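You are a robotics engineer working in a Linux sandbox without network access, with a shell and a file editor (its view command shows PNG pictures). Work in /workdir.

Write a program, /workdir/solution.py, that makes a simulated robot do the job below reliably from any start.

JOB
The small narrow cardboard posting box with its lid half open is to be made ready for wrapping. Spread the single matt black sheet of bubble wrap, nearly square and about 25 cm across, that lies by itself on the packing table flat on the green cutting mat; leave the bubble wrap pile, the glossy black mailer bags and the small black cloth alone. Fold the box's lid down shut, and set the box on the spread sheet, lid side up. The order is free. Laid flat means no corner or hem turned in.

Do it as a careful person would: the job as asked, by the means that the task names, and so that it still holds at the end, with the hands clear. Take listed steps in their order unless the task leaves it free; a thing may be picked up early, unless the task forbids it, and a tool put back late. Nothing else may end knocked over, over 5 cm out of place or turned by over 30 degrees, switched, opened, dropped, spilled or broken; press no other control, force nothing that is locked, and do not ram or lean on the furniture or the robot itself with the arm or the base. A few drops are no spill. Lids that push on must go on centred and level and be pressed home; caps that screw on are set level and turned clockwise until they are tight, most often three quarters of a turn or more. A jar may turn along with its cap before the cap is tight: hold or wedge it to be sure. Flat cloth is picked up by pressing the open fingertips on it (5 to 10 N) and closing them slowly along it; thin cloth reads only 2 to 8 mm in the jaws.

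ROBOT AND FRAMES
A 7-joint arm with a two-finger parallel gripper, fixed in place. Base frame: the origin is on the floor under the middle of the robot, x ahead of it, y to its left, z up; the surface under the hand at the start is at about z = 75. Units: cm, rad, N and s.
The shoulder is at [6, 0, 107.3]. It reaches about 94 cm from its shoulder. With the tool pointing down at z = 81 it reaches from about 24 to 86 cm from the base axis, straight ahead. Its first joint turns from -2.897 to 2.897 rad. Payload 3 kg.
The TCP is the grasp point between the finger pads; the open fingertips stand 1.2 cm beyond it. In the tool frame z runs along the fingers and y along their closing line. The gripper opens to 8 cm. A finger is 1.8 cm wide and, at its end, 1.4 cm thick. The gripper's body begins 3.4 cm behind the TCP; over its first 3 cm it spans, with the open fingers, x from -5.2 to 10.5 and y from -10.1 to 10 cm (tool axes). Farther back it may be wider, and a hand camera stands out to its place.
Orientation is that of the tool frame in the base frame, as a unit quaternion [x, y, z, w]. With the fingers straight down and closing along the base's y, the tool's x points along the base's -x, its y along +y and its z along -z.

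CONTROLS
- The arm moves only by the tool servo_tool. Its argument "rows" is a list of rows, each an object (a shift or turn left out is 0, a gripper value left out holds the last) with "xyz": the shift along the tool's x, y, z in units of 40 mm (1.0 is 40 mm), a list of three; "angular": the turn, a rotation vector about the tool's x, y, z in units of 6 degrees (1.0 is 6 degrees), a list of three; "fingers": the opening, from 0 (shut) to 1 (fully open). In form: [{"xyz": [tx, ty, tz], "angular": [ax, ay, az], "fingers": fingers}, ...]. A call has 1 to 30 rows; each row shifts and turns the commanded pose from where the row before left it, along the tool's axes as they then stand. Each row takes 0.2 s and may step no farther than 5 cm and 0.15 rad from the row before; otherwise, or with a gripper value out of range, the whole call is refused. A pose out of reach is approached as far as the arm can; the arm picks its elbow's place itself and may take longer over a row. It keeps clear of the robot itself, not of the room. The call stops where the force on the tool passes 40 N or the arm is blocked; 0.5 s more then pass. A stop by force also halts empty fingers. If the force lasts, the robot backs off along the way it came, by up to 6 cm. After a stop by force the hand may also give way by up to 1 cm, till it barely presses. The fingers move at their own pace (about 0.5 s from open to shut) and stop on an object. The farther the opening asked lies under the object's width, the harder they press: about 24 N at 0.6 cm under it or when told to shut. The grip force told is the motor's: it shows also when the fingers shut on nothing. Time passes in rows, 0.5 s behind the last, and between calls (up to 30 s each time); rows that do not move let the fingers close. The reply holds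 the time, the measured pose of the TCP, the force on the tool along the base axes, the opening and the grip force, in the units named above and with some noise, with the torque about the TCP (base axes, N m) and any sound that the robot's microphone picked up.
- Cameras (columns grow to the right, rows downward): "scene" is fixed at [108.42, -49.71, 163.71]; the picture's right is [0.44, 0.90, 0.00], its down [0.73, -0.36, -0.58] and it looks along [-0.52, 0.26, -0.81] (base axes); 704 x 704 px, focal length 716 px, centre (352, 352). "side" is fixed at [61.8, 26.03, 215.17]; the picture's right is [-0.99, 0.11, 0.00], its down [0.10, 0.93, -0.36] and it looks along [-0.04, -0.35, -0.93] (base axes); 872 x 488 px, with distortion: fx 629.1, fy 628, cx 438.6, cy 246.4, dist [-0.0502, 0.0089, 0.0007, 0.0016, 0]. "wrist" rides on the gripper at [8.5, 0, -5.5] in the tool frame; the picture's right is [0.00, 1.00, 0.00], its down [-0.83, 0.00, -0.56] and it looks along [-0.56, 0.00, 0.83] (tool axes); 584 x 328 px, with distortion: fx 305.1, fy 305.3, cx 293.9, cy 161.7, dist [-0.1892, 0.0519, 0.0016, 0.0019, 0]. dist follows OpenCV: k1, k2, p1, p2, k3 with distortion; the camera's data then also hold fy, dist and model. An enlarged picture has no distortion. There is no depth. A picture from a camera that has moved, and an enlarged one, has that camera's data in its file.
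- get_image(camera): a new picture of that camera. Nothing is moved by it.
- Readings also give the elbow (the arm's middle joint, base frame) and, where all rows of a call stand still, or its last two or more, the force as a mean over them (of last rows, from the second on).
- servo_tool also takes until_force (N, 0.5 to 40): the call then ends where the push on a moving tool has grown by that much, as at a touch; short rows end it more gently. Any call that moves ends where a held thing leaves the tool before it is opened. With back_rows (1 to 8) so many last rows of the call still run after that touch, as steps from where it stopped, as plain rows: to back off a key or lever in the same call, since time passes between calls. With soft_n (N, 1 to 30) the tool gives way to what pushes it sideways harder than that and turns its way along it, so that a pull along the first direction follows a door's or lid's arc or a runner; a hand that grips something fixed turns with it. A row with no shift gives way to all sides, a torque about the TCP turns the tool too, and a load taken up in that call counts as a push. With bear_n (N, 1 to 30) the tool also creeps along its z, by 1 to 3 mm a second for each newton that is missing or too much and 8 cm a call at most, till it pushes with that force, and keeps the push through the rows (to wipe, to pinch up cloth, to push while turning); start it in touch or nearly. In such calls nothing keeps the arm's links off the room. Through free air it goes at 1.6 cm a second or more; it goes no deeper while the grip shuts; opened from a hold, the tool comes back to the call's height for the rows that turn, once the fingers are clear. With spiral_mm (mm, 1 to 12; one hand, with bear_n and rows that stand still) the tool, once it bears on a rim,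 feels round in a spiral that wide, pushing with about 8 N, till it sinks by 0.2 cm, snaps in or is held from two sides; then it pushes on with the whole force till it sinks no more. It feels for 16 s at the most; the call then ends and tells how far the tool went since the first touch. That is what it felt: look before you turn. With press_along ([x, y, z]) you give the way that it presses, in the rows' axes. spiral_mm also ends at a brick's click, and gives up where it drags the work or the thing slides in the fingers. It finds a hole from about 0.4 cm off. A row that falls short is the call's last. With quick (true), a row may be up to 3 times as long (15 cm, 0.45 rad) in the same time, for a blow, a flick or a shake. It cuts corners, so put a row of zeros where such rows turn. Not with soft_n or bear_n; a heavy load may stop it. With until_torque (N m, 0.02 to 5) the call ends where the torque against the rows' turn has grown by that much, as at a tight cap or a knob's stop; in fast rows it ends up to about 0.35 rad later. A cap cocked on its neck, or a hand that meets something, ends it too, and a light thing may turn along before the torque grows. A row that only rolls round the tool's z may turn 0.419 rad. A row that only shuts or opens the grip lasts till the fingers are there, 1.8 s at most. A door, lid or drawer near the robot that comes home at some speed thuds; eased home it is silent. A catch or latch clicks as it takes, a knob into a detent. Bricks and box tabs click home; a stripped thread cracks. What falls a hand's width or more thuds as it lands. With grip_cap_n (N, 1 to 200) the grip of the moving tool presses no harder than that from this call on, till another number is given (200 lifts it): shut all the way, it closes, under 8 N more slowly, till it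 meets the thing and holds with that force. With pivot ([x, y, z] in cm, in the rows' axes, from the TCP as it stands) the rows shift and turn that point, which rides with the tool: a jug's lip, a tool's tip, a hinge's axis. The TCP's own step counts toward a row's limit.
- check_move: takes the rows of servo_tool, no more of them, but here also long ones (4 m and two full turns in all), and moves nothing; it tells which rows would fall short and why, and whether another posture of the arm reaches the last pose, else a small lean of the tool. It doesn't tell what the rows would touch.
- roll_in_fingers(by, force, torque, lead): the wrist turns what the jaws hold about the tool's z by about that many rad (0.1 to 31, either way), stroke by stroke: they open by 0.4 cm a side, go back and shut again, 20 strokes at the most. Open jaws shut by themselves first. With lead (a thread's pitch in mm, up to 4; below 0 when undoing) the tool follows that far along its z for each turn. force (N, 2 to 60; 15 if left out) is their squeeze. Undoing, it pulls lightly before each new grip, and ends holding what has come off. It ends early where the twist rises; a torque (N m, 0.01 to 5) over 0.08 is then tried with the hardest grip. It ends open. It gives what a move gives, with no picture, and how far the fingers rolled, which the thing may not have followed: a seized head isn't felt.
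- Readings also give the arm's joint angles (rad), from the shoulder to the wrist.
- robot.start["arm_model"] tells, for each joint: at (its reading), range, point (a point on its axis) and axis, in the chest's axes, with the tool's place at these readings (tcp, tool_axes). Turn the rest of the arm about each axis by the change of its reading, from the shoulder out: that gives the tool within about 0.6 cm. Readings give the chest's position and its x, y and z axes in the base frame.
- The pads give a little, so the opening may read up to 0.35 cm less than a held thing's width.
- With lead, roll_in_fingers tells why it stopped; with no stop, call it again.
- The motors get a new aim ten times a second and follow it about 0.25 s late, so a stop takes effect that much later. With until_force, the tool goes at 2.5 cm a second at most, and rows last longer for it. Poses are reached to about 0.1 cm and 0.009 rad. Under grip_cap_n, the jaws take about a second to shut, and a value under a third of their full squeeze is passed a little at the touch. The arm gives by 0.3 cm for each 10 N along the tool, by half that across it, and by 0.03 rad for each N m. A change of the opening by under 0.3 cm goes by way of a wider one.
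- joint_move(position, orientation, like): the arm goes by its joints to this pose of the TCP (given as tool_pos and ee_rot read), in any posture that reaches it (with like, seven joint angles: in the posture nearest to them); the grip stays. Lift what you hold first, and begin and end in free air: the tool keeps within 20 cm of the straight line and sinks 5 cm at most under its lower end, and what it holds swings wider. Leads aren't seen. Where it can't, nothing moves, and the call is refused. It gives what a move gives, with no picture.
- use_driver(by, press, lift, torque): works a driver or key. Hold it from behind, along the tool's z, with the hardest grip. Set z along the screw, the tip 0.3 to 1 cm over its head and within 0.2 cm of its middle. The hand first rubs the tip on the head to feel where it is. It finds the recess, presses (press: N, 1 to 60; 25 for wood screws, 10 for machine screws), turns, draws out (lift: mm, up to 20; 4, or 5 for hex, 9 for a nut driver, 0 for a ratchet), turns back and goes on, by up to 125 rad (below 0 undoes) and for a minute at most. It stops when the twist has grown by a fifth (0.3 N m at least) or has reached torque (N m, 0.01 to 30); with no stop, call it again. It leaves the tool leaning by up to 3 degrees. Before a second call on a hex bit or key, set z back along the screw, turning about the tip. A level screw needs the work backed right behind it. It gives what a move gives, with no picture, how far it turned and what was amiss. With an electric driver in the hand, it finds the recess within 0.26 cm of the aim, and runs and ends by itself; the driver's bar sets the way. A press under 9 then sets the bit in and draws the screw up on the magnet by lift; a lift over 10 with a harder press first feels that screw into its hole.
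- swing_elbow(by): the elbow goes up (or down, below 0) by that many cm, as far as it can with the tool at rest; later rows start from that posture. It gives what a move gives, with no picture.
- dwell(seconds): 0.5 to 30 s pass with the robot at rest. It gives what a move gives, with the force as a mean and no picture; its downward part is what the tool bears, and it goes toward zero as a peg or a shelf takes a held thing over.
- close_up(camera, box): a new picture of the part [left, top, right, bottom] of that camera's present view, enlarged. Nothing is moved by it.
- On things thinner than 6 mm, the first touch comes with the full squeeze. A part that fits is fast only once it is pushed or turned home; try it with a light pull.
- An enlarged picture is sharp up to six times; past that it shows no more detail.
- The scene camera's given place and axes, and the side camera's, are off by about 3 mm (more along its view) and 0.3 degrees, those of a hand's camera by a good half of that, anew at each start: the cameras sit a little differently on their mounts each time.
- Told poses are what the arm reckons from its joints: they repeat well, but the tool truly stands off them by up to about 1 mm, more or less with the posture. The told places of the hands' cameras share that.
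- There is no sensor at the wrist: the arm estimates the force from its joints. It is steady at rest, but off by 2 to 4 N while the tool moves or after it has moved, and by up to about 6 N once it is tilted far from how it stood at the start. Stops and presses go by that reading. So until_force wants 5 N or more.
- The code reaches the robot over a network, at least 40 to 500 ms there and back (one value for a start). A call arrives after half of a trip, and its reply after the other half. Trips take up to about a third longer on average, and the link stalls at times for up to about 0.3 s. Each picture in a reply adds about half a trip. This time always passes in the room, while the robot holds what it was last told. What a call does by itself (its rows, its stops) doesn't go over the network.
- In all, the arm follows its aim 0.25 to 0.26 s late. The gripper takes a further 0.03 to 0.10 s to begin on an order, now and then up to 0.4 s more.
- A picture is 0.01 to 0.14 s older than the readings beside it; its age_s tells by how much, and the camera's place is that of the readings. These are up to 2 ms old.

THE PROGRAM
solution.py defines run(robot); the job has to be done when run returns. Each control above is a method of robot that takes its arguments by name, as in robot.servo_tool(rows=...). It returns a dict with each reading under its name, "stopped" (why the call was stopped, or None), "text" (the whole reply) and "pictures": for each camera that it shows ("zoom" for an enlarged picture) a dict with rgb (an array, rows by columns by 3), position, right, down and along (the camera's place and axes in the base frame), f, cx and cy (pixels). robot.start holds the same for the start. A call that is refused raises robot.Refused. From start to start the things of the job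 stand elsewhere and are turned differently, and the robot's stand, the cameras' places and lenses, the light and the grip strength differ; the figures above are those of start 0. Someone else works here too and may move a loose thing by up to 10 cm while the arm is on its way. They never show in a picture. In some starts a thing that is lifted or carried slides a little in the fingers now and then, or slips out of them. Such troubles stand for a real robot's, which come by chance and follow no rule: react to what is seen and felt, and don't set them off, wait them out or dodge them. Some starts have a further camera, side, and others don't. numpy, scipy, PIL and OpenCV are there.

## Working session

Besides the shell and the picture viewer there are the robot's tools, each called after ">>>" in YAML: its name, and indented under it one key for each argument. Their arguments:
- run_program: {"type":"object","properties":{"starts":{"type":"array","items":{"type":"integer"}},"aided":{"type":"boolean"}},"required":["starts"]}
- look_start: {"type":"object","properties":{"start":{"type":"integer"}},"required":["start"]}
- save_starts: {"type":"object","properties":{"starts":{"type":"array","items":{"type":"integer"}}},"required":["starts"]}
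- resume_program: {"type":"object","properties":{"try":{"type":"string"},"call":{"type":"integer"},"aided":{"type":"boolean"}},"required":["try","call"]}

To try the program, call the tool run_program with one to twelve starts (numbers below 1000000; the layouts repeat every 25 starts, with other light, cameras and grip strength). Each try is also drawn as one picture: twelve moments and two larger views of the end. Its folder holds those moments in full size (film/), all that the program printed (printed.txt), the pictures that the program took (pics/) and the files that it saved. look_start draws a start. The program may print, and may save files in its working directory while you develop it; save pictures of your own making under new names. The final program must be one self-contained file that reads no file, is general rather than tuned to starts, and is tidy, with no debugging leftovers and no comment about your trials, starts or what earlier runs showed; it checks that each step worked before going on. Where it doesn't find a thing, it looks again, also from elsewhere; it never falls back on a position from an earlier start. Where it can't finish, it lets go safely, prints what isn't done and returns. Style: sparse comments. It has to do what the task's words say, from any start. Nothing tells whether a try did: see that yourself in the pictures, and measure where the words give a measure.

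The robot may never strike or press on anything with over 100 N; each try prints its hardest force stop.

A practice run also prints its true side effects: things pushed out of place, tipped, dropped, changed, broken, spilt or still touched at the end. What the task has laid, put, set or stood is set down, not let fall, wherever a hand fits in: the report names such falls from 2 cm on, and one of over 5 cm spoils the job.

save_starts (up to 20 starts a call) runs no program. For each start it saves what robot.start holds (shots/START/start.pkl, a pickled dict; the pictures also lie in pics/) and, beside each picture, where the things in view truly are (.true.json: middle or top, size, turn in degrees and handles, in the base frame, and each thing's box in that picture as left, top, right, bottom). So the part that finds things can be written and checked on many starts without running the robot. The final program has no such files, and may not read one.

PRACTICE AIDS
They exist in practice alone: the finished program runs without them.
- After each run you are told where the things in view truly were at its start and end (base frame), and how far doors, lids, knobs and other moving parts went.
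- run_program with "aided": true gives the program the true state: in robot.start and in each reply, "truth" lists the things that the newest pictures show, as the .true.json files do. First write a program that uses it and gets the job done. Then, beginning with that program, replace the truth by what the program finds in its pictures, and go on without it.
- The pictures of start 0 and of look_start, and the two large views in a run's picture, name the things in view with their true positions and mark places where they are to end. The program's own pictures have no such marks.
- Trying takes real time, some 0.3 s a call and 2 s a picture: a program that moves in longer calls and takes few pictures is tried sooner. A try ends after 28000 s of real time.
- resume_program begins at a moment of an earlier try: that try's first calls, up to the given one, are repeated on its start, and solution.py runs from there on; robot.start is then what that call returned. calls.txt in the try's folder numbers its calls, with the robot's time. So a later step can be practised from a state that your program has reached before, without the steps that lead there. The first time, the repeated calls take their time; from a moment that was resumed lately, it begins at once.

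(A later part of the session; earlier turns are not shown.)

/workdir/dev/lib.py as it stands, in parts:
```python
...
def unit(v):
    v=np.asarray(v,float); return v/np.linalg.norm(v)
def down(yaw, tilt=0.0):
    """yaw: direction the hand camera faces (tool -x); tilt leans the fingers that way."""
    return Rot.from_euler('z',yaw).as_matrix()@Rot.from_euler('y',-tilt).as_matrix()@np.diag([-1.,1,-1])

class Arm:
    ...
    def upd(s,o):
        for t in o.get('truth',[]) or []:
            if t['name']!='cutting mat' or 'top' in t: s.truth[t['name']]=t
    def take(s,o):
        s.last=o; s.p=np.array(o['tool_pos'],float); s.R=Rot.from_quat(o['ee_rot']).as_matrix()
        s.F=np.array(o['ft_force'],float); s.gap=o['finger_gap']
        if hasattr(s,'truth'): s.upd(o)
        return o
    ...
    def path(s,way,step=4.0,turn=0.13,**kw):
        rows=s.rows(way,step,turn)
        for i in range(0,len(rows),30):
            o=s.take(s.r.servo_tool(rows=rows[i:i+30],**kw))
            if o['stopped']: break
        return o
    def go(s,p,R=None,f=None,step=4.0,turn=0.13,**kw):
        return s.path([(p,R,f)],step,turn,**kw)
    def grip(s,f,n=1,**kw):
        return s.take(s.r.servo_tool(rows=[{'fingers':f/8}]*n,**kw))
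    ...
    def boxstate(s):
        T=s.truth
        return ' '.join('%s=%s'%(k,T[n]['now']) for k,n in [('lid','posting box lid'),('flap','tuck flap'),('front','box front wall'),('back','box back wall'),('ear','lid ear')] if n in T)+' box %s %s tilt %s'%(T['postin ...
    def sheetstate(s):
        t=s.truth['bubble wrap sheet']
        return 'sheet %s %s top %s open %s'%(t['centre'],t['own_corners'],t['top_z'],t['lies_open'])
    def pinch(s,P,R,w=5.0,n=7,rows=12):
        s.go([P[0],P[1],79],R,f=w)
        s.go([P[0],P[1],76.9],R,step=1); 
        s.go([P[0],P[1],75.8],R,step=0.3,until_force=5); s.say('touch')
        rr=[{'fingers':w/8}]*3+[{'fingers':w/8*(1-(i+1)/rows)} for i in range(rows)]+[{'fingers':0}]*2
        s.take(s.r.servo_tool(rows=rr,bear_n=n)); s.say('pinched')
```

View /workdir/pics/m.png

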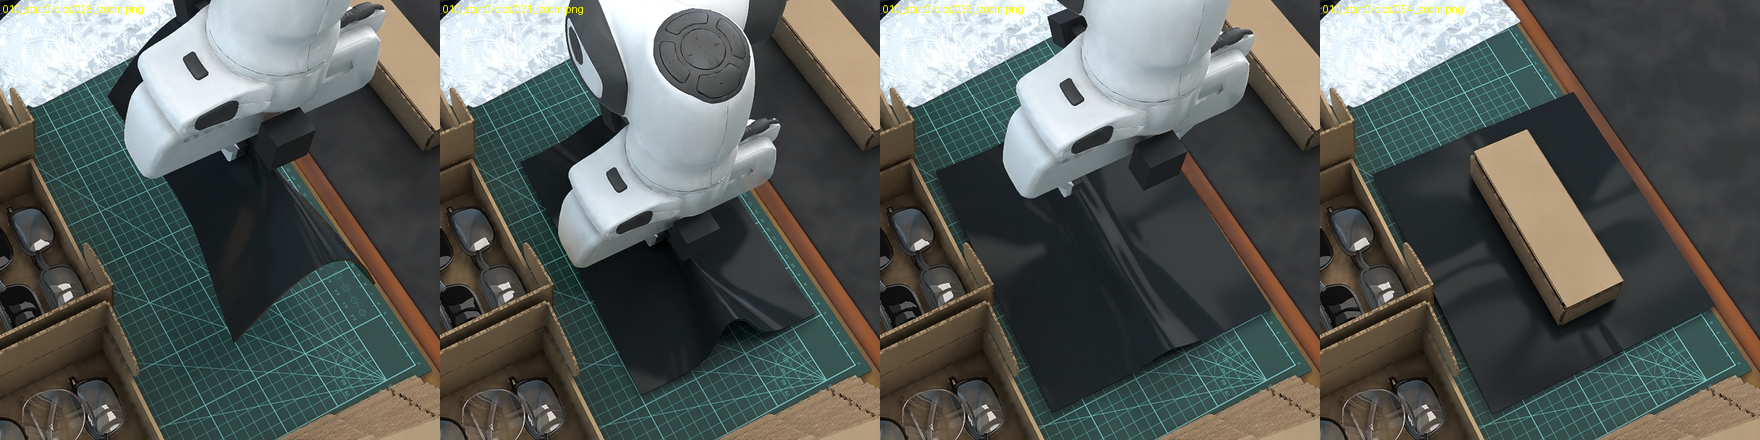

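```bash
cd /workdir
cat > dev/g1.py <<'E'
import pickle
def run(robot):
    a=Arm(robot); log=[]; z=np.array([0,0,1.])
    def rec(tag,cam='wrist'):
        o=robot.get_image(camera=cam); a.upd(o)
        log.append((tag,o['pictures'][cam],o.get('truth'),dict(a.truth),{k:a.last[k] for k in ['tool_pos','ee_rot','finger_gap','clock']}))
        b=a.truth['posting box']; l=a.truth['posting box lid']
        f=open('trace.txt','a'); print(tag,a.last['clock'],a.last['tool_pos'],a.boxstate(),a.sheetstate(),file=f); f.close()
    def note(*x):
        f=open('trace.txt','a'); print(*x,a.last['tool_pos'],a.gap,a.last['grasp_force'],a.last['stopped'],file=f); f.close()
    def box():
        l=a.truth['posting box lid']; ax=np.array(l['axis']); pv=np.array(l['pivot']); d=np.array(l['centre'])-pv
        v=unit(np.cross(ax,z)); v=v if v@d>0 else -v
        c=np.array(l['centre']); c=c+v*((pv-c)@v+2.9); c[2]=75
        y=np.arctan2(v[1],v[0])
        return c,v,np.cross(v,z),(y+np.pi)%np.pi-np.pi/2
    def look(P,yaw,height,tilt,side=np.zeros(3),ahead=0.0):
        R=down(yaw,tilt); fw=np.array([np.cos(yaw),np.sin(yaw),0])
        cam=np.array([P[0],P[1],75+height])-fw*ahead+side
        a.go(cam-R@[8.5,0,-5.5],R,f=8)
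    def lookbox(tag,both=True):
        c,v,u,gy=box()
        if both:
            look(c,gy,26,-0.15,v*12,11); rec(tag+'_front')
        look(c,gy,24,-0.15,v*0.5,10); rec(tag+'_top')
    try:
        a.go([36,5,112],down(0,-0.35)); rec('survey0')
        a.go([62,-10,112],down(0,-0.35)); rec('survey1'); rec('survey_scene','scene')
        lookbox('open')
        c,v,u,gy=box(); R0=down(gy); t=np.radians(28)
        R=Rot.from_rotvec(u*t).as_matrix()@R0
        ey=v*np.cos(t)+z*np.sin(t); eu=-v*np.sin(t)+z*np.cos(t)
        P=c+ey*1.9+eu*4.15
        a.go(P+eu*6.5,R); rec('prepinch')
        c,v,u,gy=box(); P=c+ey*1.9+eu*4.15
        a.go(P+eu*3,R); a.go(P,R,step=0.6); note('in',P)
        a.take(robot.servo_tool(rows=[{'fingers':g/8} for g in [7.4,6.9,6.5,6.5,6.5]],grip_cap_n=4)); note('pinch')
        a.grip(8,3)
        a.go(P+eu*8,R)
        lookbox('folded')
        c,v,u,gy=box(); R0=down(gy)
        def press(c,v,th0,base=0):
            arc=[(c+v*(-4.2+4.3*np.sin(th))+z*(5.02+base+4.3*np.cos(th)),R0) for th in np.radians(np.linspace(th0,88,8))]
            a.go(arc[0][0]+z*2,R0,f=0,grip_cap_n=200)
            a.path(arc,until_force=8)
            a.go(arc[-1][0]-z*1.0,R0,step=0.12,until_force=6); note('pressed')
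            a.go(a.p+z*8,R0)
        press(c,v,45)
        lookbox('shut',False)
        s=np.array(a.truth['bubble wrap sheet']['centre']); m=np.array(a.truth['cutting mat']['top'])
        look(s,0,40,-0.35,ahead=7); rec('sheet_high')
        R=down(0)
        s=np.array(a.truth['bubble wrap sheet']['centre'])
        a.go([s[0]-3,s[1],89],down(0,-0.2)); rec('sheet_low')
        s=np.array(a.truth['bubble wrap sheet']['centre'])
        k=np.array(a.truth['bubble wrap sheet']['own_corners']); e=k[0]-k[1]; sy=(np.arctan2(e[1],e[0])+np.pi/2)%np.pi-np.pi/2
        a.pinch(s,down(sy),w=5.5,rows=10); note('pinched')
        a.go([s[0],s[1],92],down(sy),step=1.5); note('lifted'); rec('sheet_held')
        m=m+[-1,0.3,0]
        a.go([m[0],m[1],92],R,step=2); note('carried'); rec('sheet_over')
        a.go([m[0],m[1],77.4],R,step=1.5)
        a.go([m[0],m[1],75.8],R,step=0.3,until_force=6); note('down')
        rr=[{'fingers':0}]*2+[{'fingers':(i+1)/12} for i in range(12)]
        a.take(robot.servo_tool(rows=rr,bear_n=4))
        a.go([m[0],m[1],88],R)
        look(m,0,38,-0.25,side=np.array([0,3,0]),ahead=11); rec('laid'); rec('laid_scene','scene')
        lookbox('grasp',False)
        c,v,u,gy=box(); R0=down(gy)
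        a.go(c+z*8,R0,f=8); rec('pregrasp')
        c,v,u,gy=box(); R0=down(gy)
        a.go(c+z*2.0,R0,step=1.5)
        a.grip(0,6,grip_cap_n=8); note('gripped')
        a.go(c+z*4.5,R0,step=1); note('lifted')
        s=np.array(a.truth['bubble wrap sheet']['centre'])
        a.go([s[0],s[1]+0.3,79.5],R,step=1.5,turn=0.08); note('carried'); rec('box_over')
        a.go([s[0],s[1]+0.3,77.5],R,step=0.3,until_force=6); note('down')
        a.grip(8,3)
        a.go(a.p+z*10,R,step=1.5)
        lookbox('set',False)
        c,v,u,gy=box(); R0=down(gy)
        press(c,v,80,0.5)
        look(m,0,38,-0.25,side=np.array([0,3,0]),ahead=11); rec('end')
    finally:
        pickle.dump((robot.start,log),open('log.pkl','wb'))
E
cat dev/lib.py dev/g1.py | sed 's/; s.say(.touch.)//; s/; s.say(.pinched.)//' > solution.py
```

```text
(no output)
```

>>> run_program:
  starts: [1,4,6,13,18,21]
  aided: true

```text
start 1: the program ran to its end; ended at 90 s after 65 calls; force stops 0; side effects: none; picture: runs/011_start1/film.png
truly, at the start (base frame, cm): bubble wrap sheet middle [41.0, 11.0, 75.2], its own corners [[53.7, 22.0, 75.2], [28.7, 22.5, 75.2], [28.3, 0.0, 75.2], [53.3, -0.5, 75.2]], 100% lying open; cutting mat top [77.0, -22.0, 75.2], turned -180.0 degrees; posting box lid middle [68.6, -1.2, 80.7], turned to 45.6 degrees (shut 90.0, open 0.0); posting box middle [68.7, -2.1, 75.1], turned -83.0 degrees; black mailer bag middle [29.7, -21.0, 77.0], its own corners [[39.4, -6.8, 77.0], [25.2, -4.4, 77.1], [19.8, -35.9, 77.0], [34.1, -38.4, 77.1]], 100% lying open; black mailer bag middle [29.7, -20.6, 76.7], its own corners [[38.8, -6.0, 76.7], [24.4, -4.3, 76.7], [20.6, -36.0, 76.7], [35.0, -37.8, 76.8]], 100% lying open; black mailer pile middle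 [35.5, -21.0, 75.8], turned 173.0 degrees; clear plastic bag middle [48.2, -25.0, 76.1], its own corners [[47.5, -13.9, 76.1], [39.5, -18.2, 76.5], [49.1, -36.7, 76.1], [57.2, -32.5, 76.2]], 100% lying open; clear plastic bag middle [48.5, -21.3, 75.8], its own corners [[50.9, -10.3, 75.9], [42.0, -12.3, 76.2], [46.2, -32.7, 75.3], [55.2, -30.9, 75.9]], 100% lying open; clear plastic bag middle [48.7, -21.5, 75.5], its own corners [[49.2, -10.4, 75.4], [40.8, -13.8, 76.4], [48.2, -33.2, 75.3], [56.8, -30.0, 75.9]], 100% lying open; clear plastic bag middle [51.3, -21.1, 75.3], its own corners [[54.8, -10.5, 75.5], [45.7, -11.4, 75.1], [47.8, -32.3, 75.1], [57.0, -31.4, 75.5]], 100% lying open; brown rectangular glasses middle [55.8, -36.8, 76.8], turned -180.0 degrees; right temple arm middle [56.4, -37.3, 76.3], turned to 87.7 degrees (shut 88.0, open 0.0); left temple arm middle [55.4, -37.3, 75.7], turned to 85.0 degrees (shut 85.0, open 0.0); pink square glasses middle [55.8, -41.5, 76.8], turned -180.0 degrees; right temple arm middle [56.4, -42.3, 76.2], turned to 87.7 degrees (shut 88.0, open 0.0)
truly, at the end (base frame, cm): bubble wrap sheet middle [75.7, -21.3, 75.6], its own corners [[88.5, -10.5, 75.4], [63.7, -9.7, 75.4], [62.9, -32.1, 75.5], [87.7, -33.0, 75.4]], 100% lying open; cutting mat top [77.0, -22.0, 75.2], turned 180.0 degrees; posting box lid middle [75.8, -21.0, 79.4], turned to 90.0 degrees (shut 90.0, open 0.0); posting box middle [75.8, -21.1, 75.8], turned -90.0 degrees; tuck flap middle [75.8, -23.5, 78.1], turned to 104.9 degrees (shut 0.0, open 105.0); box back wall middle [75.8, -18.2, 77.6], turned to 90.0 degrees (shut 0.0, open 90.0); lid ear middle [67.8, -20.8, 77.7], turned to 90.0 degrees (shut 0.0, open 90.0); box near end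 wall middle [67.4, -21.1, 77.3], turned to 90.0 degrees (shut 0.0, open 90.0); box front wall middle [75.7, -24.1, 77.4], turned to 90.0 degrees (shut 0.0, open 90.0); cutting mat middle [73.5, -25.9, 75.1], turned 180.0 degrees; grey rectangular glasses middle [73.1, -36.8, 76.8], turned -180.0 degrees; right temple arm middle [73.7, -37.3, 76.3], turned to 87.7 degrees (shut 88.0, open 0.0); left temple arm middle [72.7, -37.3, 75.7], turned to 85.0 degrees (shut 85.0, open 0.0); right stock box flap middle [64.1, -46.7, 84.1], turned to -3.0 degrees (shut 90.0, open 0.0); narrow black sunglasses middle [73.1, -41.0, 76.8], turned -180.0 degrees; clear plastic bag middle [51.3, -21.1, 75.3], its own corners [[54.8, -10.5, 75.5], [45.7, -11.4, 75.1], [47.8, -32.3, 75.1], [57.0, -31.4, 75.5]], 100% lying open
truly, parts that move: posting box lid turns from 90 (shut) to 0 (open) degrees: 45.6 at the start, 45.6 to 90 on the way, 90 at the end; right temple arm turns from 88 (shut) to 0 (open) degrees: 87.7 at the start, 87.7 to 87.7 on the way, 87.7 at the end; left temple arm turns from 85 (shut) to 0 (open) degrees: 85 at the start, 85 to 85 on the way, 85 at the end; right temple arm turns from 88 (shut) to 0 (open) degrees: 87.7 at the start, 87.7 to 87.7 on the way, 87.7 at the end; lid ear turns from 0 (shut) to 90 (open) degrees: 90 at the start, 90 to 90 on the way, 90 at the end; corner tab turns from 0 (shut) to 90 (open) degrees: 90 at the start, 90 to 90 on the way, 90 at the end; box near end wall turns from 0 (shut) to 90 (open) degrees: 90 at the start, 90 to 90 on the way, 90 at the end; corner tab turns from 0 (shut) to 90 (open) degrees: 90 at the start, 90 to 90 on the way, 90 at the end

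start 4: the program ran to its end; ended at 104 s after 65 calls; force stops 0; side effects: none; picture: runs/011_start4/film.png
truly, at the start (base frame, cm): bubble wrap sheet middle [41.0, 16.0, 75.2], its own corners [[53.7, 27.0, 75.2], [28.7, 27.5, 75.2], [28.3, 5.0, 75.2], [53.3, 4.5, 75.2]], 100% lying open; cutting mat top [77.0, -17.0, 75.2], turned 180.0 degrees; posting box lid middle [76.6, 8.1, 80.7], turned to 45.6 degrees (shut 90.0, open 0.0); posting box middle [76.2, 7.3, 75.1], turned -119.0 degrees; clear plastic bag middle [48.5, -16.3, 75.8], its own corners [[50.9, -5.4, 75.9], [42.0, -7.3, 76.2], [46.2, -27.8, 75.3], [55.2, -25.9, 75.9]], 100% lying open; clear plastic bag middle [48.7, -16.6, 75.5], its own corners [[49.2, -5.4, 75.4], [40.8, -8.8, 76.4], [48.2, -28.2, 75.3], [56.7, -25.0, 75.9]], 100% lying open; clear plastic bag middle [51.3, -16.1, 75.3], its own corners [[54.8, -5.5, 75.5], [45.7, -6.4, 75.1], [47.8, -27.3, 75.1], [57.0, -26.4, 75.5]], 100% lying open; clear plastic bag middle [48.2, -20.1, 76.1], its own corners [[47.5, -9.0, 76.1], [39.5, -13.2, 76.5], [49.1, -31.7, 76.1], [57.2, -27.5, 76.2]], 100% lying open; black mailer pile middle [35.5, -16.0, 75.8], turned 173.0 degrees; black mailer bag middle [29.7, -16.0, 77.0], its own corners [[39.4, -1.9, 77.0], [25.2, 0.6, 77.1], [19.8, -30.9, 77.0], [34.0, -33.4, 77.1]], 100% lying open; black mailer bag middle [29.7, -15.6, 76.7], its own corners [[38.8, -1.0, 76.7], [24.4, 0.7, 76.7], [20.6, -31.0, 76.7], [34.9, -32.8, 76.8]], 100% lying open; brown rectangular glasses middle [55.8, -31.8, 76.8], turned -180.0 degrees; right temple arm middle [56.4, -32.3, 76.3], turned to 87.7 degrees (shut 88.0, open 0.0); left temple arm middle [55.4, -32.3, 75.7], turned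 to 85.0 degrees (shut 85.0, open 0.0); tuck flap middle [75.2, 5.6, 81.7], turned to 90.0 degrees (shut 0.0, open 105.0); lid ear middle [69.2, 11.0, 79.4], turned to 90.0 degrees (shut 0.0, open 90.0)
truly, at the end (base frame, cm): bubble wrap sheet middle [76.1, -16.2, 75.5], its own corners [[89.7, -6.4, 75.4], [64.8, -3.8, 75.4], [62.5, -26.1, 75.5], [87.3, -28.8, 75.4]], 100% lying open; cutting mat top [77.0, -17.0, 75.2], turned 180.0 degrees; posting box lid middle [76.2, -15.7, 79.4], turned to 90.0 degrees (shut 90.0, open 0.0); posting box middle [76.2, -15.9, 75.8], turned -90.0 degrees; tuck flap middle [76.2, -18.2, 78.2], turned to 104.9 degrees (shut 0.0, open 105.0); box back wall middle [76.2, -12.9, 77.5], turned to 90.0 degrees (shut 0.0, open 90.0); box near end wall middle [67.8, -15.9, 77.3], turned to 90.0 degrees (shut 0.0, open 90.0); box front wall middle [76.2, -18.8, 77.5], turned to 90.0 degrees (shut 0.0, open 90.0); box far end wall middle [84.6, -15.9, 77.2], turned to 90.0 degrees (shut 0.0, open 90.0); cutting mat middle [73.5, -20.9, 75.1], turned 180.0 degrees; grey rectangular glasses middle [73.1, -31.8, 76.8], turned -180.0 degrees; right temple arm middle [73.7, -32.3, 76.3], turned to 87.7 degrees (shut 88.0, open 0.0); left temple arm middle [72.7, -32.3, 75.7], turned to 85.0 degrees (shut 85.0, open 0.0); right stock box flap middle [64.0, -41.7, 84.1], turned to -3.0 degrees (shut 90.0, open 0.0); narrow black sunglasses middle [73.1, -36.0, 76.8], turned -180.0 degrees; clear plastic bag middle [51.3, -16.1, 75.3], its own corners [[54.8, -5.5, 75.5], [45.7, -6.4, 75.1], [47.8, -27.3, 75.1], [57.0, -26.4, 75.5]], 100% lying open
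truly, parts that move: posting box lid turns from 90 (shut) to 0 (open) degrees: 45.6 at the start, 45.6 to 90 on the way, 90 at the end; right temple arm turns from 88 (shut) to 0 (open) degrees: 87.7 at the start, 87.7 to 87.7 on the way, 87.7 at the end; left temple arm turns from 85 (shut) to 0 (open) degrees: 85 at the start, 85 to 85 on the way, 85 at the end; tuck flap turns from 0 (shut) to 105 (open) degrees: 90 at the start, 90 to 105 on the way, 104.9 at the end; lid ear turns from 0 (shut) to 90 (open) degrees: 90 at the start, 90 to 90 on the way, 90 at the end; lid ear turns from 0 (shut) to 90 (open) degrees: 90 at the start, 90 to 90 on the way, 90 at the end; box front wall turns from 0 (shut) to 90 (open) degrees: 90 at the start, 90 to 90 on the way, 90 at the end; corner tab turns from 0 (shut) to 90 (open) degrees: 90 at the start, 90 to 90 on the way, 90 at the end

start 6: the program ran to its end; ended at 114 s after 65 calls; force stops 0; side effects: none; picture: runs/011_start6/film.png
truly, at the start (base frame, cm): bubble wrap sheet middle [41.0, 11.0, 75.2], its own corners [[53.7, 22.0, 75.2], [28.7, 22.5, 75.2], [28.3, 0.0, 75.2], [53.3, -0.5, 75.2]], 100% lying open; cutting mat top [77.0, -22.0, 75.2], turned -180.0 degrees; posting box lid middle [61.1, -1.4, 80.7], turned to 45.6 degrees (shut 90.0, open 0.0); posting box middle [60.3, -1.0, 75.1], turned 154.0 degrees; black mailer bag middle [29.7, -21.0, 77.0], its own corners [[39.4, -6.8, 77.0], [25.2, -4.4, 77.1], [19.8, -35.9, 77.0], [34.1, -38.4, 77.1]], 100% lying open; black mailer bag middle [29.7, -20.6, 76.7], its own corners [[38.8, -6.0, 76.7], [24.4, -4.3, 76.7], [20.6, -36.0, 76.7], [35.0, -37.8, 76.8]], 100% lying open; black mailer pile middle [35.5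, -21.0, 75.8], turned 173.0 degrees; clear plastic bag middle [48.2, -25.0, 76.1], its own corners [[47.5, -13.9, 76.1], [39.5, -18.2, 76.5], [49.1, -36.7, 76.1], [57.2, -32.5, 76.2]], 100% lying open; clear plastic bag middle [48.5, -21.3, 75.8], its own corners [[50.9, -10.3, 75.9], [42.0, -12.3, 76.2], [46.2, -32.7, 75.3], [55.2, -30.9, 75.9]], 100% lying open; clear plastic bag middle [48.7, -21.5, 75.5], its own corners [[49.2, -10.4, 75.4], [40.8, -13.8, 76.4], [48.2, -33.2, 75.3], [56.8, -30.0, 75.9]], 100% lying open; clear plastic bag middle [51.3, -21.1, 75.3], its own corners [[54.8, -10.5, 75.5], [45.7, -11.4, 75.1], [47.8, -32.3, 75.1], [57.0, -31.4, 75.5]], 100% lying open; brown rectangular glasses middle [55.8, -36.8, 76.8], turned -180.0 degrees; left temple arm middle [55.4, -37.3, 75.7], turned to 85.0 degrees (shut 85.0, open 0.0); right temple arm middle [56.4, -37.3, 76.3], turned to 87.7 degrees (shut 88.0, open 0.0); bubble wrap pile middle [26.2, -50.7, 75.1], turned 180.0 degrees; lid ear middle [56.8, -8.1, 79.4], turned to 90.0 degrees (shut 0.0, open 90.0)
truly, at the end (base frame, cm): bubble wrap sheet middle [76.3, -22.1, 75.4], its own corners [[88.9, -11.0, 75.4], [63.9, -10.7, 75.4], [63.7, -33.1, 75.4], [88.6, -33.5, 75.4]], 100% lying open; cutting mat top [77.0, -22.0, 75.2], turned 180.0 degrees; posting box lid middle [76.2, -21.7, 79.4], turned to 90.0 degrees (shut 90.0, open 0.0); tuck flap middle [76.2, -19.3, 78.0], turned to 104.9 degrees (shut 0.0, open 105.0); lid ear middle [68.3, -22.0, 77.7], turned to 90.0 degrees (shut 0.0, open 90.0); box front wall middle [76.2, -18.7, 77.4], turned to 90.0 degrees (shut 0.0, open 90.0); box far end wall middle [67.8, -21.7, 77.3], turned to 90.0 degrees (shut 0.0, open 90.0);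 box back wall middle [76.2, -24.6, 77.6], turned to 90.0 degrees (shut 0.0, open 90.0); cutting mat middle [73.5, -25.9, 75.1], turned 180.0 degrees; grey rectangular glasses middle [73.1, -36.8, 76.8], turned -180.0 degrees; right temple arm middle [73.7, -37.3, 76.3], turned to 87.7 degrees (shut 88.0, open 0.0); left temple arm middle [72.7, -37.3, 75.7], turned to 85.0 degrees (shut 85.0, open 0.0); narrow black sunglasses middle [73.1, -41.0, 76.8], turned -180.0 degrees; right stock box flap middle [64.1, -46.7, 84.1], turned to -3.0 degrees (shut 90.0, open 0.0); clear plastic bag middle [51.3, -21.1, 75.3], its own corners [[54.8, -10.5, 75.5], [45.7, -11.4, 75.1], [47.8, -32.3, 75.1], [57.0, -31.4, 75.5]], 100% lying open; third stock box flap middle [80.4, -47.1, 83.6], turned to 2.0 degrees (shut 90.0, open 0.0)
truly, parts that move: posting box lid turns from 90 (shut) to 0 (open) degrees: 45.6 at the start, 45.6 to 90 on the way, 90 at the end; left temple arm turns from 85 (shut) to 0 (open) degrees: 85 at the start, 85 to 85 on the way, 85 at the end; right temple arm turns from 88 (shut) to 0 (open) degrees: 87.7 at the start, 87.7 to 87.7 on the way, 87.7 at the end; lid ear turns from 0 (shut) to 90 (open) degrees: 90 at the start, 90 to 90 on the way, 90 at the end; tuck flap turns from 0 (shut) to 105 (open) degrees: 90 at the start, 90 to 105 on the way, 104.9 at the end; lid ear turns from 0 (shut) to 90 (open) degrees: 90 at the start, 90 to 90 on the way, 90 at the end; box front wall turns from 0 (shut) to 90 (open) degrees: 90 at the start, 0 to 90 on the way, 90 at the end; corner tab turns from 0 (shut) to 90 (open) degrees: 90 at the start, 90 to 90 on the way, 90 at the end

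start 13: the program ran to its end; ended at 101 s after 65 calls; force stops 0; side effects: none; picture: runs/011_start13/film.png
truly, at the start (base frame, cm): bubble wrap sheet middle [41.0, 16.0, 75.2], its own corners [[53.7, 27.0, 75.2], [28.7, 27.5, 75.2], [28.3, 5.0, 75.2], [53.3, 4.5, 75.2]], 100% lying open; cutting mat top [77.0, -17.0, 75.2], turned -180.0 degrees; posting box lid middle [67.9, 3.2, 80.7], turned to 45.6 degrees (shut 90.0, open 0.0); posting box middle [67.0, 3.1, 75.1], turned -171.0 degrees; tuck flap middle [65.1, 2.8, 81.7], turned to 90.0 degrees (shut 0.0, open 105.0); clear plastic bag middle [48.5, -16.3, 75.8], its own corners [[50.9, -5.3, 75.9], [42.0, -7.3, 76.2], [46.2, -27.7, 75.3], [55.2, -25.9, 75.9]], 100% lying open; clear plastic bag middle [51.3, -16.1, 75.3], its own corners [[54.8, -5.5, 75.5], [45.7, -6.4, 75.1], [47.8, -27.3, 75.1], [57.0, -26.4, 75.5]], 100% lying open; clear plastic bag middle [48.7, -16.5, 75.5], its own corners [[49.2, -5.4, 75.4], [40.8, -8.8, 76.4], [48.2, -28.2, 75.3], [56.8, -25.0, 75.9]], 100% lying open; lid ear middle [68.2, -4.8, 79.4], turned to 90.0 degrees (shut 0.0, open 90.0); clear plastic bag middle [48.2, -20.0, 76.1], its own corners [[47.5, -8.9, 76.1], [39.5, -13.2, 76.5], [49.1, -31.7, 76.1], [57.2, -27.5, 76.2]], 100% lying open; corner tab middle [67.0, -5.2, 76.9], turned to 90.0 degrees (shut 0.0, open 90.0); box front wall middle [64.1, 2.6, 76.8], turned to 90.0 degrees (shut 0.0, open 90.0); box far end wall middle [68.4, -5.2, 76.6], turned to 90.0 degrees (shut 0.0, open 90.0); lid ear middle [65.6, 10.9, 79.4], turned to 90.0 degrees (shut 0.0, open 90.0); box back wall middle [69.9, 3.6, 76.9], turned to 90.0 degrees (shut 0.0, open 90.0); corner tab middle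 [64.3, 10.9, 76.9], turned to 90.0 degrees (shut 0.0, open 90.0)
truly, at the end (base frame, cm): bubble wrap sheet middle [76.2, -16.9, 75.4], its own corners [[88.6, -5.6, 75.4], [63.7, -5.7, 75.4], [63.7, -28.2, 75.4], [88.7, -28.1, 75.4]], 100% lying open; cutting mat top [77.0, -17.0, 75.2], turned 180.0 degrees; posting box lid middle [76.2, -16.4, 79.3], turned to 90.0 degrees (shut 90.0, open 0.0); tuck flap middle [76.3, -18.9, 78.1], turned to 104.9 degrees (shut 0.0, open 105.0); box back wall middle [76.2, -13.6, 77.5], turned to 90.0 degrees (shut 0.0, open 90.0); box near end wall middle [67.8, -16.6, 77.3], turned to 90.0 degrees (shut 0.0, open 90.0); box front wall middle [76.3, -19.5, 77.5], turned to 90.0 degrees (shut 0.0, open 90.0); corner tab middle [84.4, -15.0, 77.5], turned to 90.0 degrees (shut 0.0, open 90.0); corner tab middle [84.4, -17.8, 77.5], turned to 90.0 degrees (shut 0.0, open 90.0); box far end wall middle [84.6, -16.4, 77.2], turned to 90.0 degrees (shut 0.0, open 90.0); cutting mat middle [73.5, -20.9, 75.1], turned 180.0 degrees; grey rectangular glasses middle [73.1, -31.8, 76.8], turned -180.0 degrees; right temple arm middle [73.7, -32.3, 76.3], turned to 87.7 degrees (shut 88.0, open 0.0); left temple arm middle [72.7, -32.3, 75.7], turned to 85.0 degrees (shut 85.0, open 0.0); narrow black sunglasses middle [73.1, -36.0, 76.8], turned -180.0 degrees; right stock box flap middle [64.1, -41.7, 84.1], turned to -3.0 degrees (shut 90.0, open 0.0)
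truly, parts that move: posting box lid turns from 90 (shut) to 0 (open) degrees: 45.6 at the start, 45.6 to 90 on the way, 90 at the end; tuck flap turns from 0 (shut) to 105 (open) degrees: 90 at the start, 90 to 105 on the way, 104.9 at the end; lid ear turns from 0 (shut) to 90 (open) degrees: 90 at the start, 90 to 90 on the way, 90 at the end; corner tab turns from 0 (shut) to 90 (open) degrees: 90 at the start, 90 to 90 on the way, 90 at the end; box front wall turns from 0 (shut) to 90 (open) degrees: 90 at the start, 90 to 90 on the way, 90 at the end; box far end wall turns from 0 (shut) to 90 (open) degrees: 90 at the start, 90 to 90 on the way, 90 at the end; lid ear turns from 0 (shut) to 90 (open) degrees: 90 at the start, 90 to 90 on the way, 90 at the end; box back wall turns from 0 (shut) to 90 (open) degrees: 90 at the start, 88.4 to 90 on the way, 90 at the end

start 18: the program ran to its end; ended at 89 s after 65 calls; force stops 0; side effects: none; picture: runs/011_start18/film.png
truly, at the start (base frame, cm): bubble wrap sheet middle [41.0, 11.0, 75.2], its own corners [[53.7, 22.0, 75.2], [28.7, 22.5, 75.2], [28.3, 0.0, 75.2], [53.3, -0.5, 75.2]], 100% lying open; cutting mat top [77.0, -22.0, 75.2], turned -180.0 degrees; posting box lid middle [66.3, -5.5, 80.7], turned to 45.6 degrees (shut 90.0, open 0.0); posting box middle [66.3, -6.4, 75.1], turned -94.0 degrees; lid ear middle [58.4, -5.9, 79.4], turned to 90.0 degrees (shut 0.0, open 90.0); corner tab middle [58.2, -4.4, 76.9], turned to 90.0 degrees (shut 0.0, open 90.0); box near end wall middle [57.9, -5.8, 76.6], turned to 90.0 degrees (shut 0.0, open 90.0); corner tab middle [58.0, -7.2, 76.9], turned to 90.0 degrees (shut 0.0, open 90.0); tuck flap middle [66.1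, -8.4, 81.7], turned to 90.0 degrees (shut 0.0, open 105.0); box back wall middle [66.5, -3.5, 76.9], turned to 90.0 degrees (shut 0.0, open 90.0); box front wall middle [66.0, -9.4, 76.8], turned to 90.0 degrees (shut 0.0, open 90.0); clear plastic bag middle [48.5, -21.3, 75.8], its own corners [[50.9, -10.3, 75.9], [42.0, -12.3, 76.2], [46.2, -32.7, 75.3], [55.2, -30.9, 75.9]], 100% lying open; clear plastic bag middle [48.7, -21.5, 75.5], its own corners [[49.2, -10.4, 75.4], [40.8, -13.8, 76.4], [48.2, -33.2, 75.3], [56.8, -30.0, 75.9]], 100% lying open; clear plastic bag middle [51.3, -21.1, 75.3], its own corners [[54.8, -10.5, 75.5], [45.7, -11.4, 75.1], [47.8, -32.3, 75.1], [57.0, -31.4, 75.5]], 100% lying open; clear plastic bag middle [48.2, -25.0, 76.1], its own corners [[47.5, -13.9, 76.1], [39.5, -18.2, 76.5], [49.1, -36.7, 76.1], [57.2, -32.5, 76.2]], 100% lying open; black mailer pile middle [35.5, -21.0, 75.8], turned 173.0 degrees
truly, at the end (base frame, cm): bubble wrap sheet middle [76.8, -22.8, 75.5], its own corners [[89.9, -12.4, 75.4], [65.1, -10.9, 75.4], [63.6, -33.3, 75.4], [88.5, -34.8, 75.5]], 100% lying open; cutting mat top [77.0, -22.0, 75.2], turned 180.0 degrees; posting box lid middle [76.6, -23.0, 79.4], turned to 90.0 degrees (shut 90.0, open 0.0); posting box middle [76.7, -23.0, 75.8], turned -90.0 degrees; box back wall middle [76.7, -20.1, 77.6], turned to 90.0 degrees (shut 0.0, open 90.0); lid ear middle [68.7, -22.7, 77.7], turned to 90.0 degrees (shut 0.0, open 90.0); tuck flap middle [76.7, -25.4, 78.1], turned to 105.0 degrees (shut 0.0, open 105.0); box near end wall middle [68.3, -23.0, 77.2], turned to 90.0 degrees (shut 0.0, open 90.0); corner tab middle [68.5, -27.3, 77.6], turned to 90.0 degrees (shut 0.0, open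 90.0); box front wall middle [76.7, -27.6, 76.2], turned to 15.1 degrees (shut 0.0, open 90.0); cutting mat middle [73.5, -25.9, 75.1], turned 180.0 degrees; corner tab middle [84.8, -27.3, 77.8], turned to 90.0 degrees (shut 0.0, open 90.0); grey rectangular glasses middle [73.1, -36.8, 76.8], turned -180.0 degrees; right temple arm middle [73.7, -37.3, 76.3], turned to 87.6 degrees (shut 88.0, open 0.0); left temple arm middle [72.7, -37.3, 75.7], turned to 85.0 degrees (shut 85.0, open 0.0); narrow black sunglasses middle [73.1, -41.0, 76.8], turned -180.0 degrees
truly, parts that move: posting box lid turns from 90 (shut) to 0 (open) degrees: 45.6 at the start, 45.6 to 90 on the way, 90 at the end; lid ear turns from 0 (shut) to 90 (open) degrees: 90 at the start, 90 to 90 on the way, 90 at the end; corner tab turns from 0 (shut) to 90 (open) degrees: 90 at the start, 90 to 90 on the way, 90 at the end; box near end wall turns from 0 (shut) to 90 (open) degrees: 90 at the start, 90 to 90 on the way, 90 at the end; corner tab turns from 0 (shut) to 90 (open) degrees: 90 at the start, 90 to 90 on the way, 90 at the end; tuck flap turns from 0 (shut) to 105 (open) degrees: 90 at the start, 62.3 to 105 on the way, 105 at the end; box back wall turns from 0 (shut) to 90 (open) degrees: 90 at the start, 89 to 90 on the way, 90 at the end; box front wall turns from 0 (shut) to 90 (open) degrees: 90 at the start, 11.3 to 90 on the way, 15.1 at the end

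start 21: the program ran to its end; ended at 101 s after 65 calls; force stops 0; side effects: none; picture: runs/011_start21/film.png
truly, at the start (base frame, cm): bubble wrap sheet middle [41.0, 6.0, 75.2], its own corners [[53.7, 17.0, 75.2], [28.7, 17.5, 75.2], [28.3, -5.0, 75.2], [53.3, -5.5, 75.2]], 100% lying open; cutting mat top [77.0, -27.0, 75.2], turned 180.0 degrees; posting box lid middle [67.8, -6.0, 80.7], turned to 45.6 degrees (shut 90.0, open 0.0); posting box middle [66.9, -6.0, 75.1], turned 175.0 degrees; black mailer bag middle [29.7, -26.0, 77.0], its own corners [[39.4, -11.9, 77.0], [25.2, -9.4, 77.1], [19.8, -40.9, 77.0], [34.0, -43.4, 77.1]], 100% lying open; black mailer bag middle [29.7, -25.6, 76.7], its own corners [[38.8, -11.0, 76.7], [24.4, -9.3, 76.7], [20.6, -41.0, 76.7], [34.9, -42.8, 76.8]], 100% lying open; tuck flap middle [64.9, -5.8, 81.7], turned to 90.0 degrees (shut 0.0, open 105.0); black mailer pile middle [35.5, -26.0, 75.8], turned 173.0 degrees; clear plastic bag middle [48.5, -26.3, 75.8], its own corners [[50.9, -15.4, 75.9], [41.9, -17.3, 76.2], [46.2, -37.8, 75.3], [55.2, -35.9, 75.9]], 100% lying open; clear plastic bag middle [48.6, -26.6, 75.5], its own corners [[49.2, -15.4, 75.4], [40.8, -18.8, 76.4], [48.2, -38.2, 75.3], [56.7, -35.0, 75.9]], 100% lying open; clear plastic bag middle [51.3, -26.1, 75.3], its own corners [[54.8, -15.5, 75.5], [45.7, -16.4, 75.1], [47.8, -37.3, 75.1], [57.0, -36.4, 75.5]], 100% lying open; clear plastic bag middle [48.2, -30.1, 76.1], its own corners [[47.5, -19.0, 76.1], [39.5, -23.2, 76.5], [49.1, -41.7, 76.1], [57.2, -37.5, 76.2]], 100% lying open; box front wall middle [63.9, -5.7, 76.8], turned to 90.0 degrees (shut 0.0, open 90.0); lid ear middle [66.1, -13.9, 79.4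], turned to 90.0 degrees (shut 0.0, open 90.0); lid ear middle [67.4, 1.9, 79.4], turned to 90.0 degrees (shut 0.0, open 90.0); box far end wall middle [66.2, -14.3, 76.6], turned to 90.0 degrees (shut 0.0, open 90.0)
truly, at the end (base frame, cm): bubble wrap sheet middle [76.2, -26.2, 75.5], its own corners [[88.8, -15.1, 75.4], [63.8, -14.8, 75.4], [63.6, -37.3, 75.4], [88.5, -37.6, 75.4]], 100% lying open; cutting mat top [77.0, -27.0, 75.2], turned 180.0 degrees; posting box lid middle [76.1, -26.0, 79.4], turned to 90.0 degrees (shut 90.0, open 0.0); tuck flap middle [76.2, -23.6, 78.1], turned to 104.9 degrees (shut 0.0, open 105.0); box front wall middle [76.2, -23.0, 77.4], turned to 90.0 degrees (shut 0.0, open 90.0); box far end wall middle [67.7, -25.9, 77.3], turned to 90.0 degrees (shut 0.0, open 90.0); box back wall middle [76.1, -28.9, 77.6], turned to 90.0 degrees (shut 0.0, open 90.0); box near end wall middle [84.5, -26.0, 77.3], turned to 90.0 degrees (shut 0.0, open 90.0); cutting mat middle [73.5, -30.9, 75.1], turned 180.0 degrees; grey rectangular glasses middle [73.1, -41.8, 76.8], turned -180.0 degrees; right temple arm middle [73.7, -42.3, 76.3], turned to 87.7 degrees (shut 88.0, open 0.0); left temple arm middle [72.7, -42.3, 75.7], turned to 85.0 degrees (shut 85.0, open 0.0); narrow black sunglasses middle [73.1, -46.0, 76.8], turned -180.0 degrees; right stock box flap middle [64.0, -51.7, 84.1], turned to -3.0 degrees (shut 90.0, open 0.0); clear plastic bag middle [51.3, -26.1, 75.3], its own corners [[54.8, -15.5, 75.5], [45.7, -16.4, 75.1], [47.8, -37.3, 75.1], [57.0, -36.4, 75.5]], 100% lying open; third stock box flap middle [80.3, -52.1, 83.6], turned to 2.0 degrees (shut 90.0, open 0.0)
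truly, parts that move: posting box lid turns from 90 (shut) to 0 (open) degrees: 45.6 at the start, 45.6 to 90 on the way, 90 at the end; tuck flap turns from 0 (shut) to 105 (open) degrees: 90 at the start, 90 to 105 on the way, 104.9 at the end; box front wall turns from 0 (shut) to 90 (open) degrees: 90 at the start, 0 to 90 on the way, 90 at the end; lid ear turns from 0 (shut) to 90 (open) degrees: 90 at the start, 90 to 90 on the way, 90 at the end; lid ear turns from 0 (shut) to 90 (open) degrees: 90 at the start, 90 to 90 on the way, 90 at the end; box far end wall turns from 0 (shut) to 90 (open) degrees: 90 at the start, 90 to 90 on the way, 90 at the end; corner tab turns from 0 (shut) to 90 (open) degrees: 90 at the start, 90 to 90 on the way, 90 at the end; box back wall turns from 0 (shut) to 90 (open) degrees: 90 at the start, 86.4 to 90 on the way, 90 at the end
```

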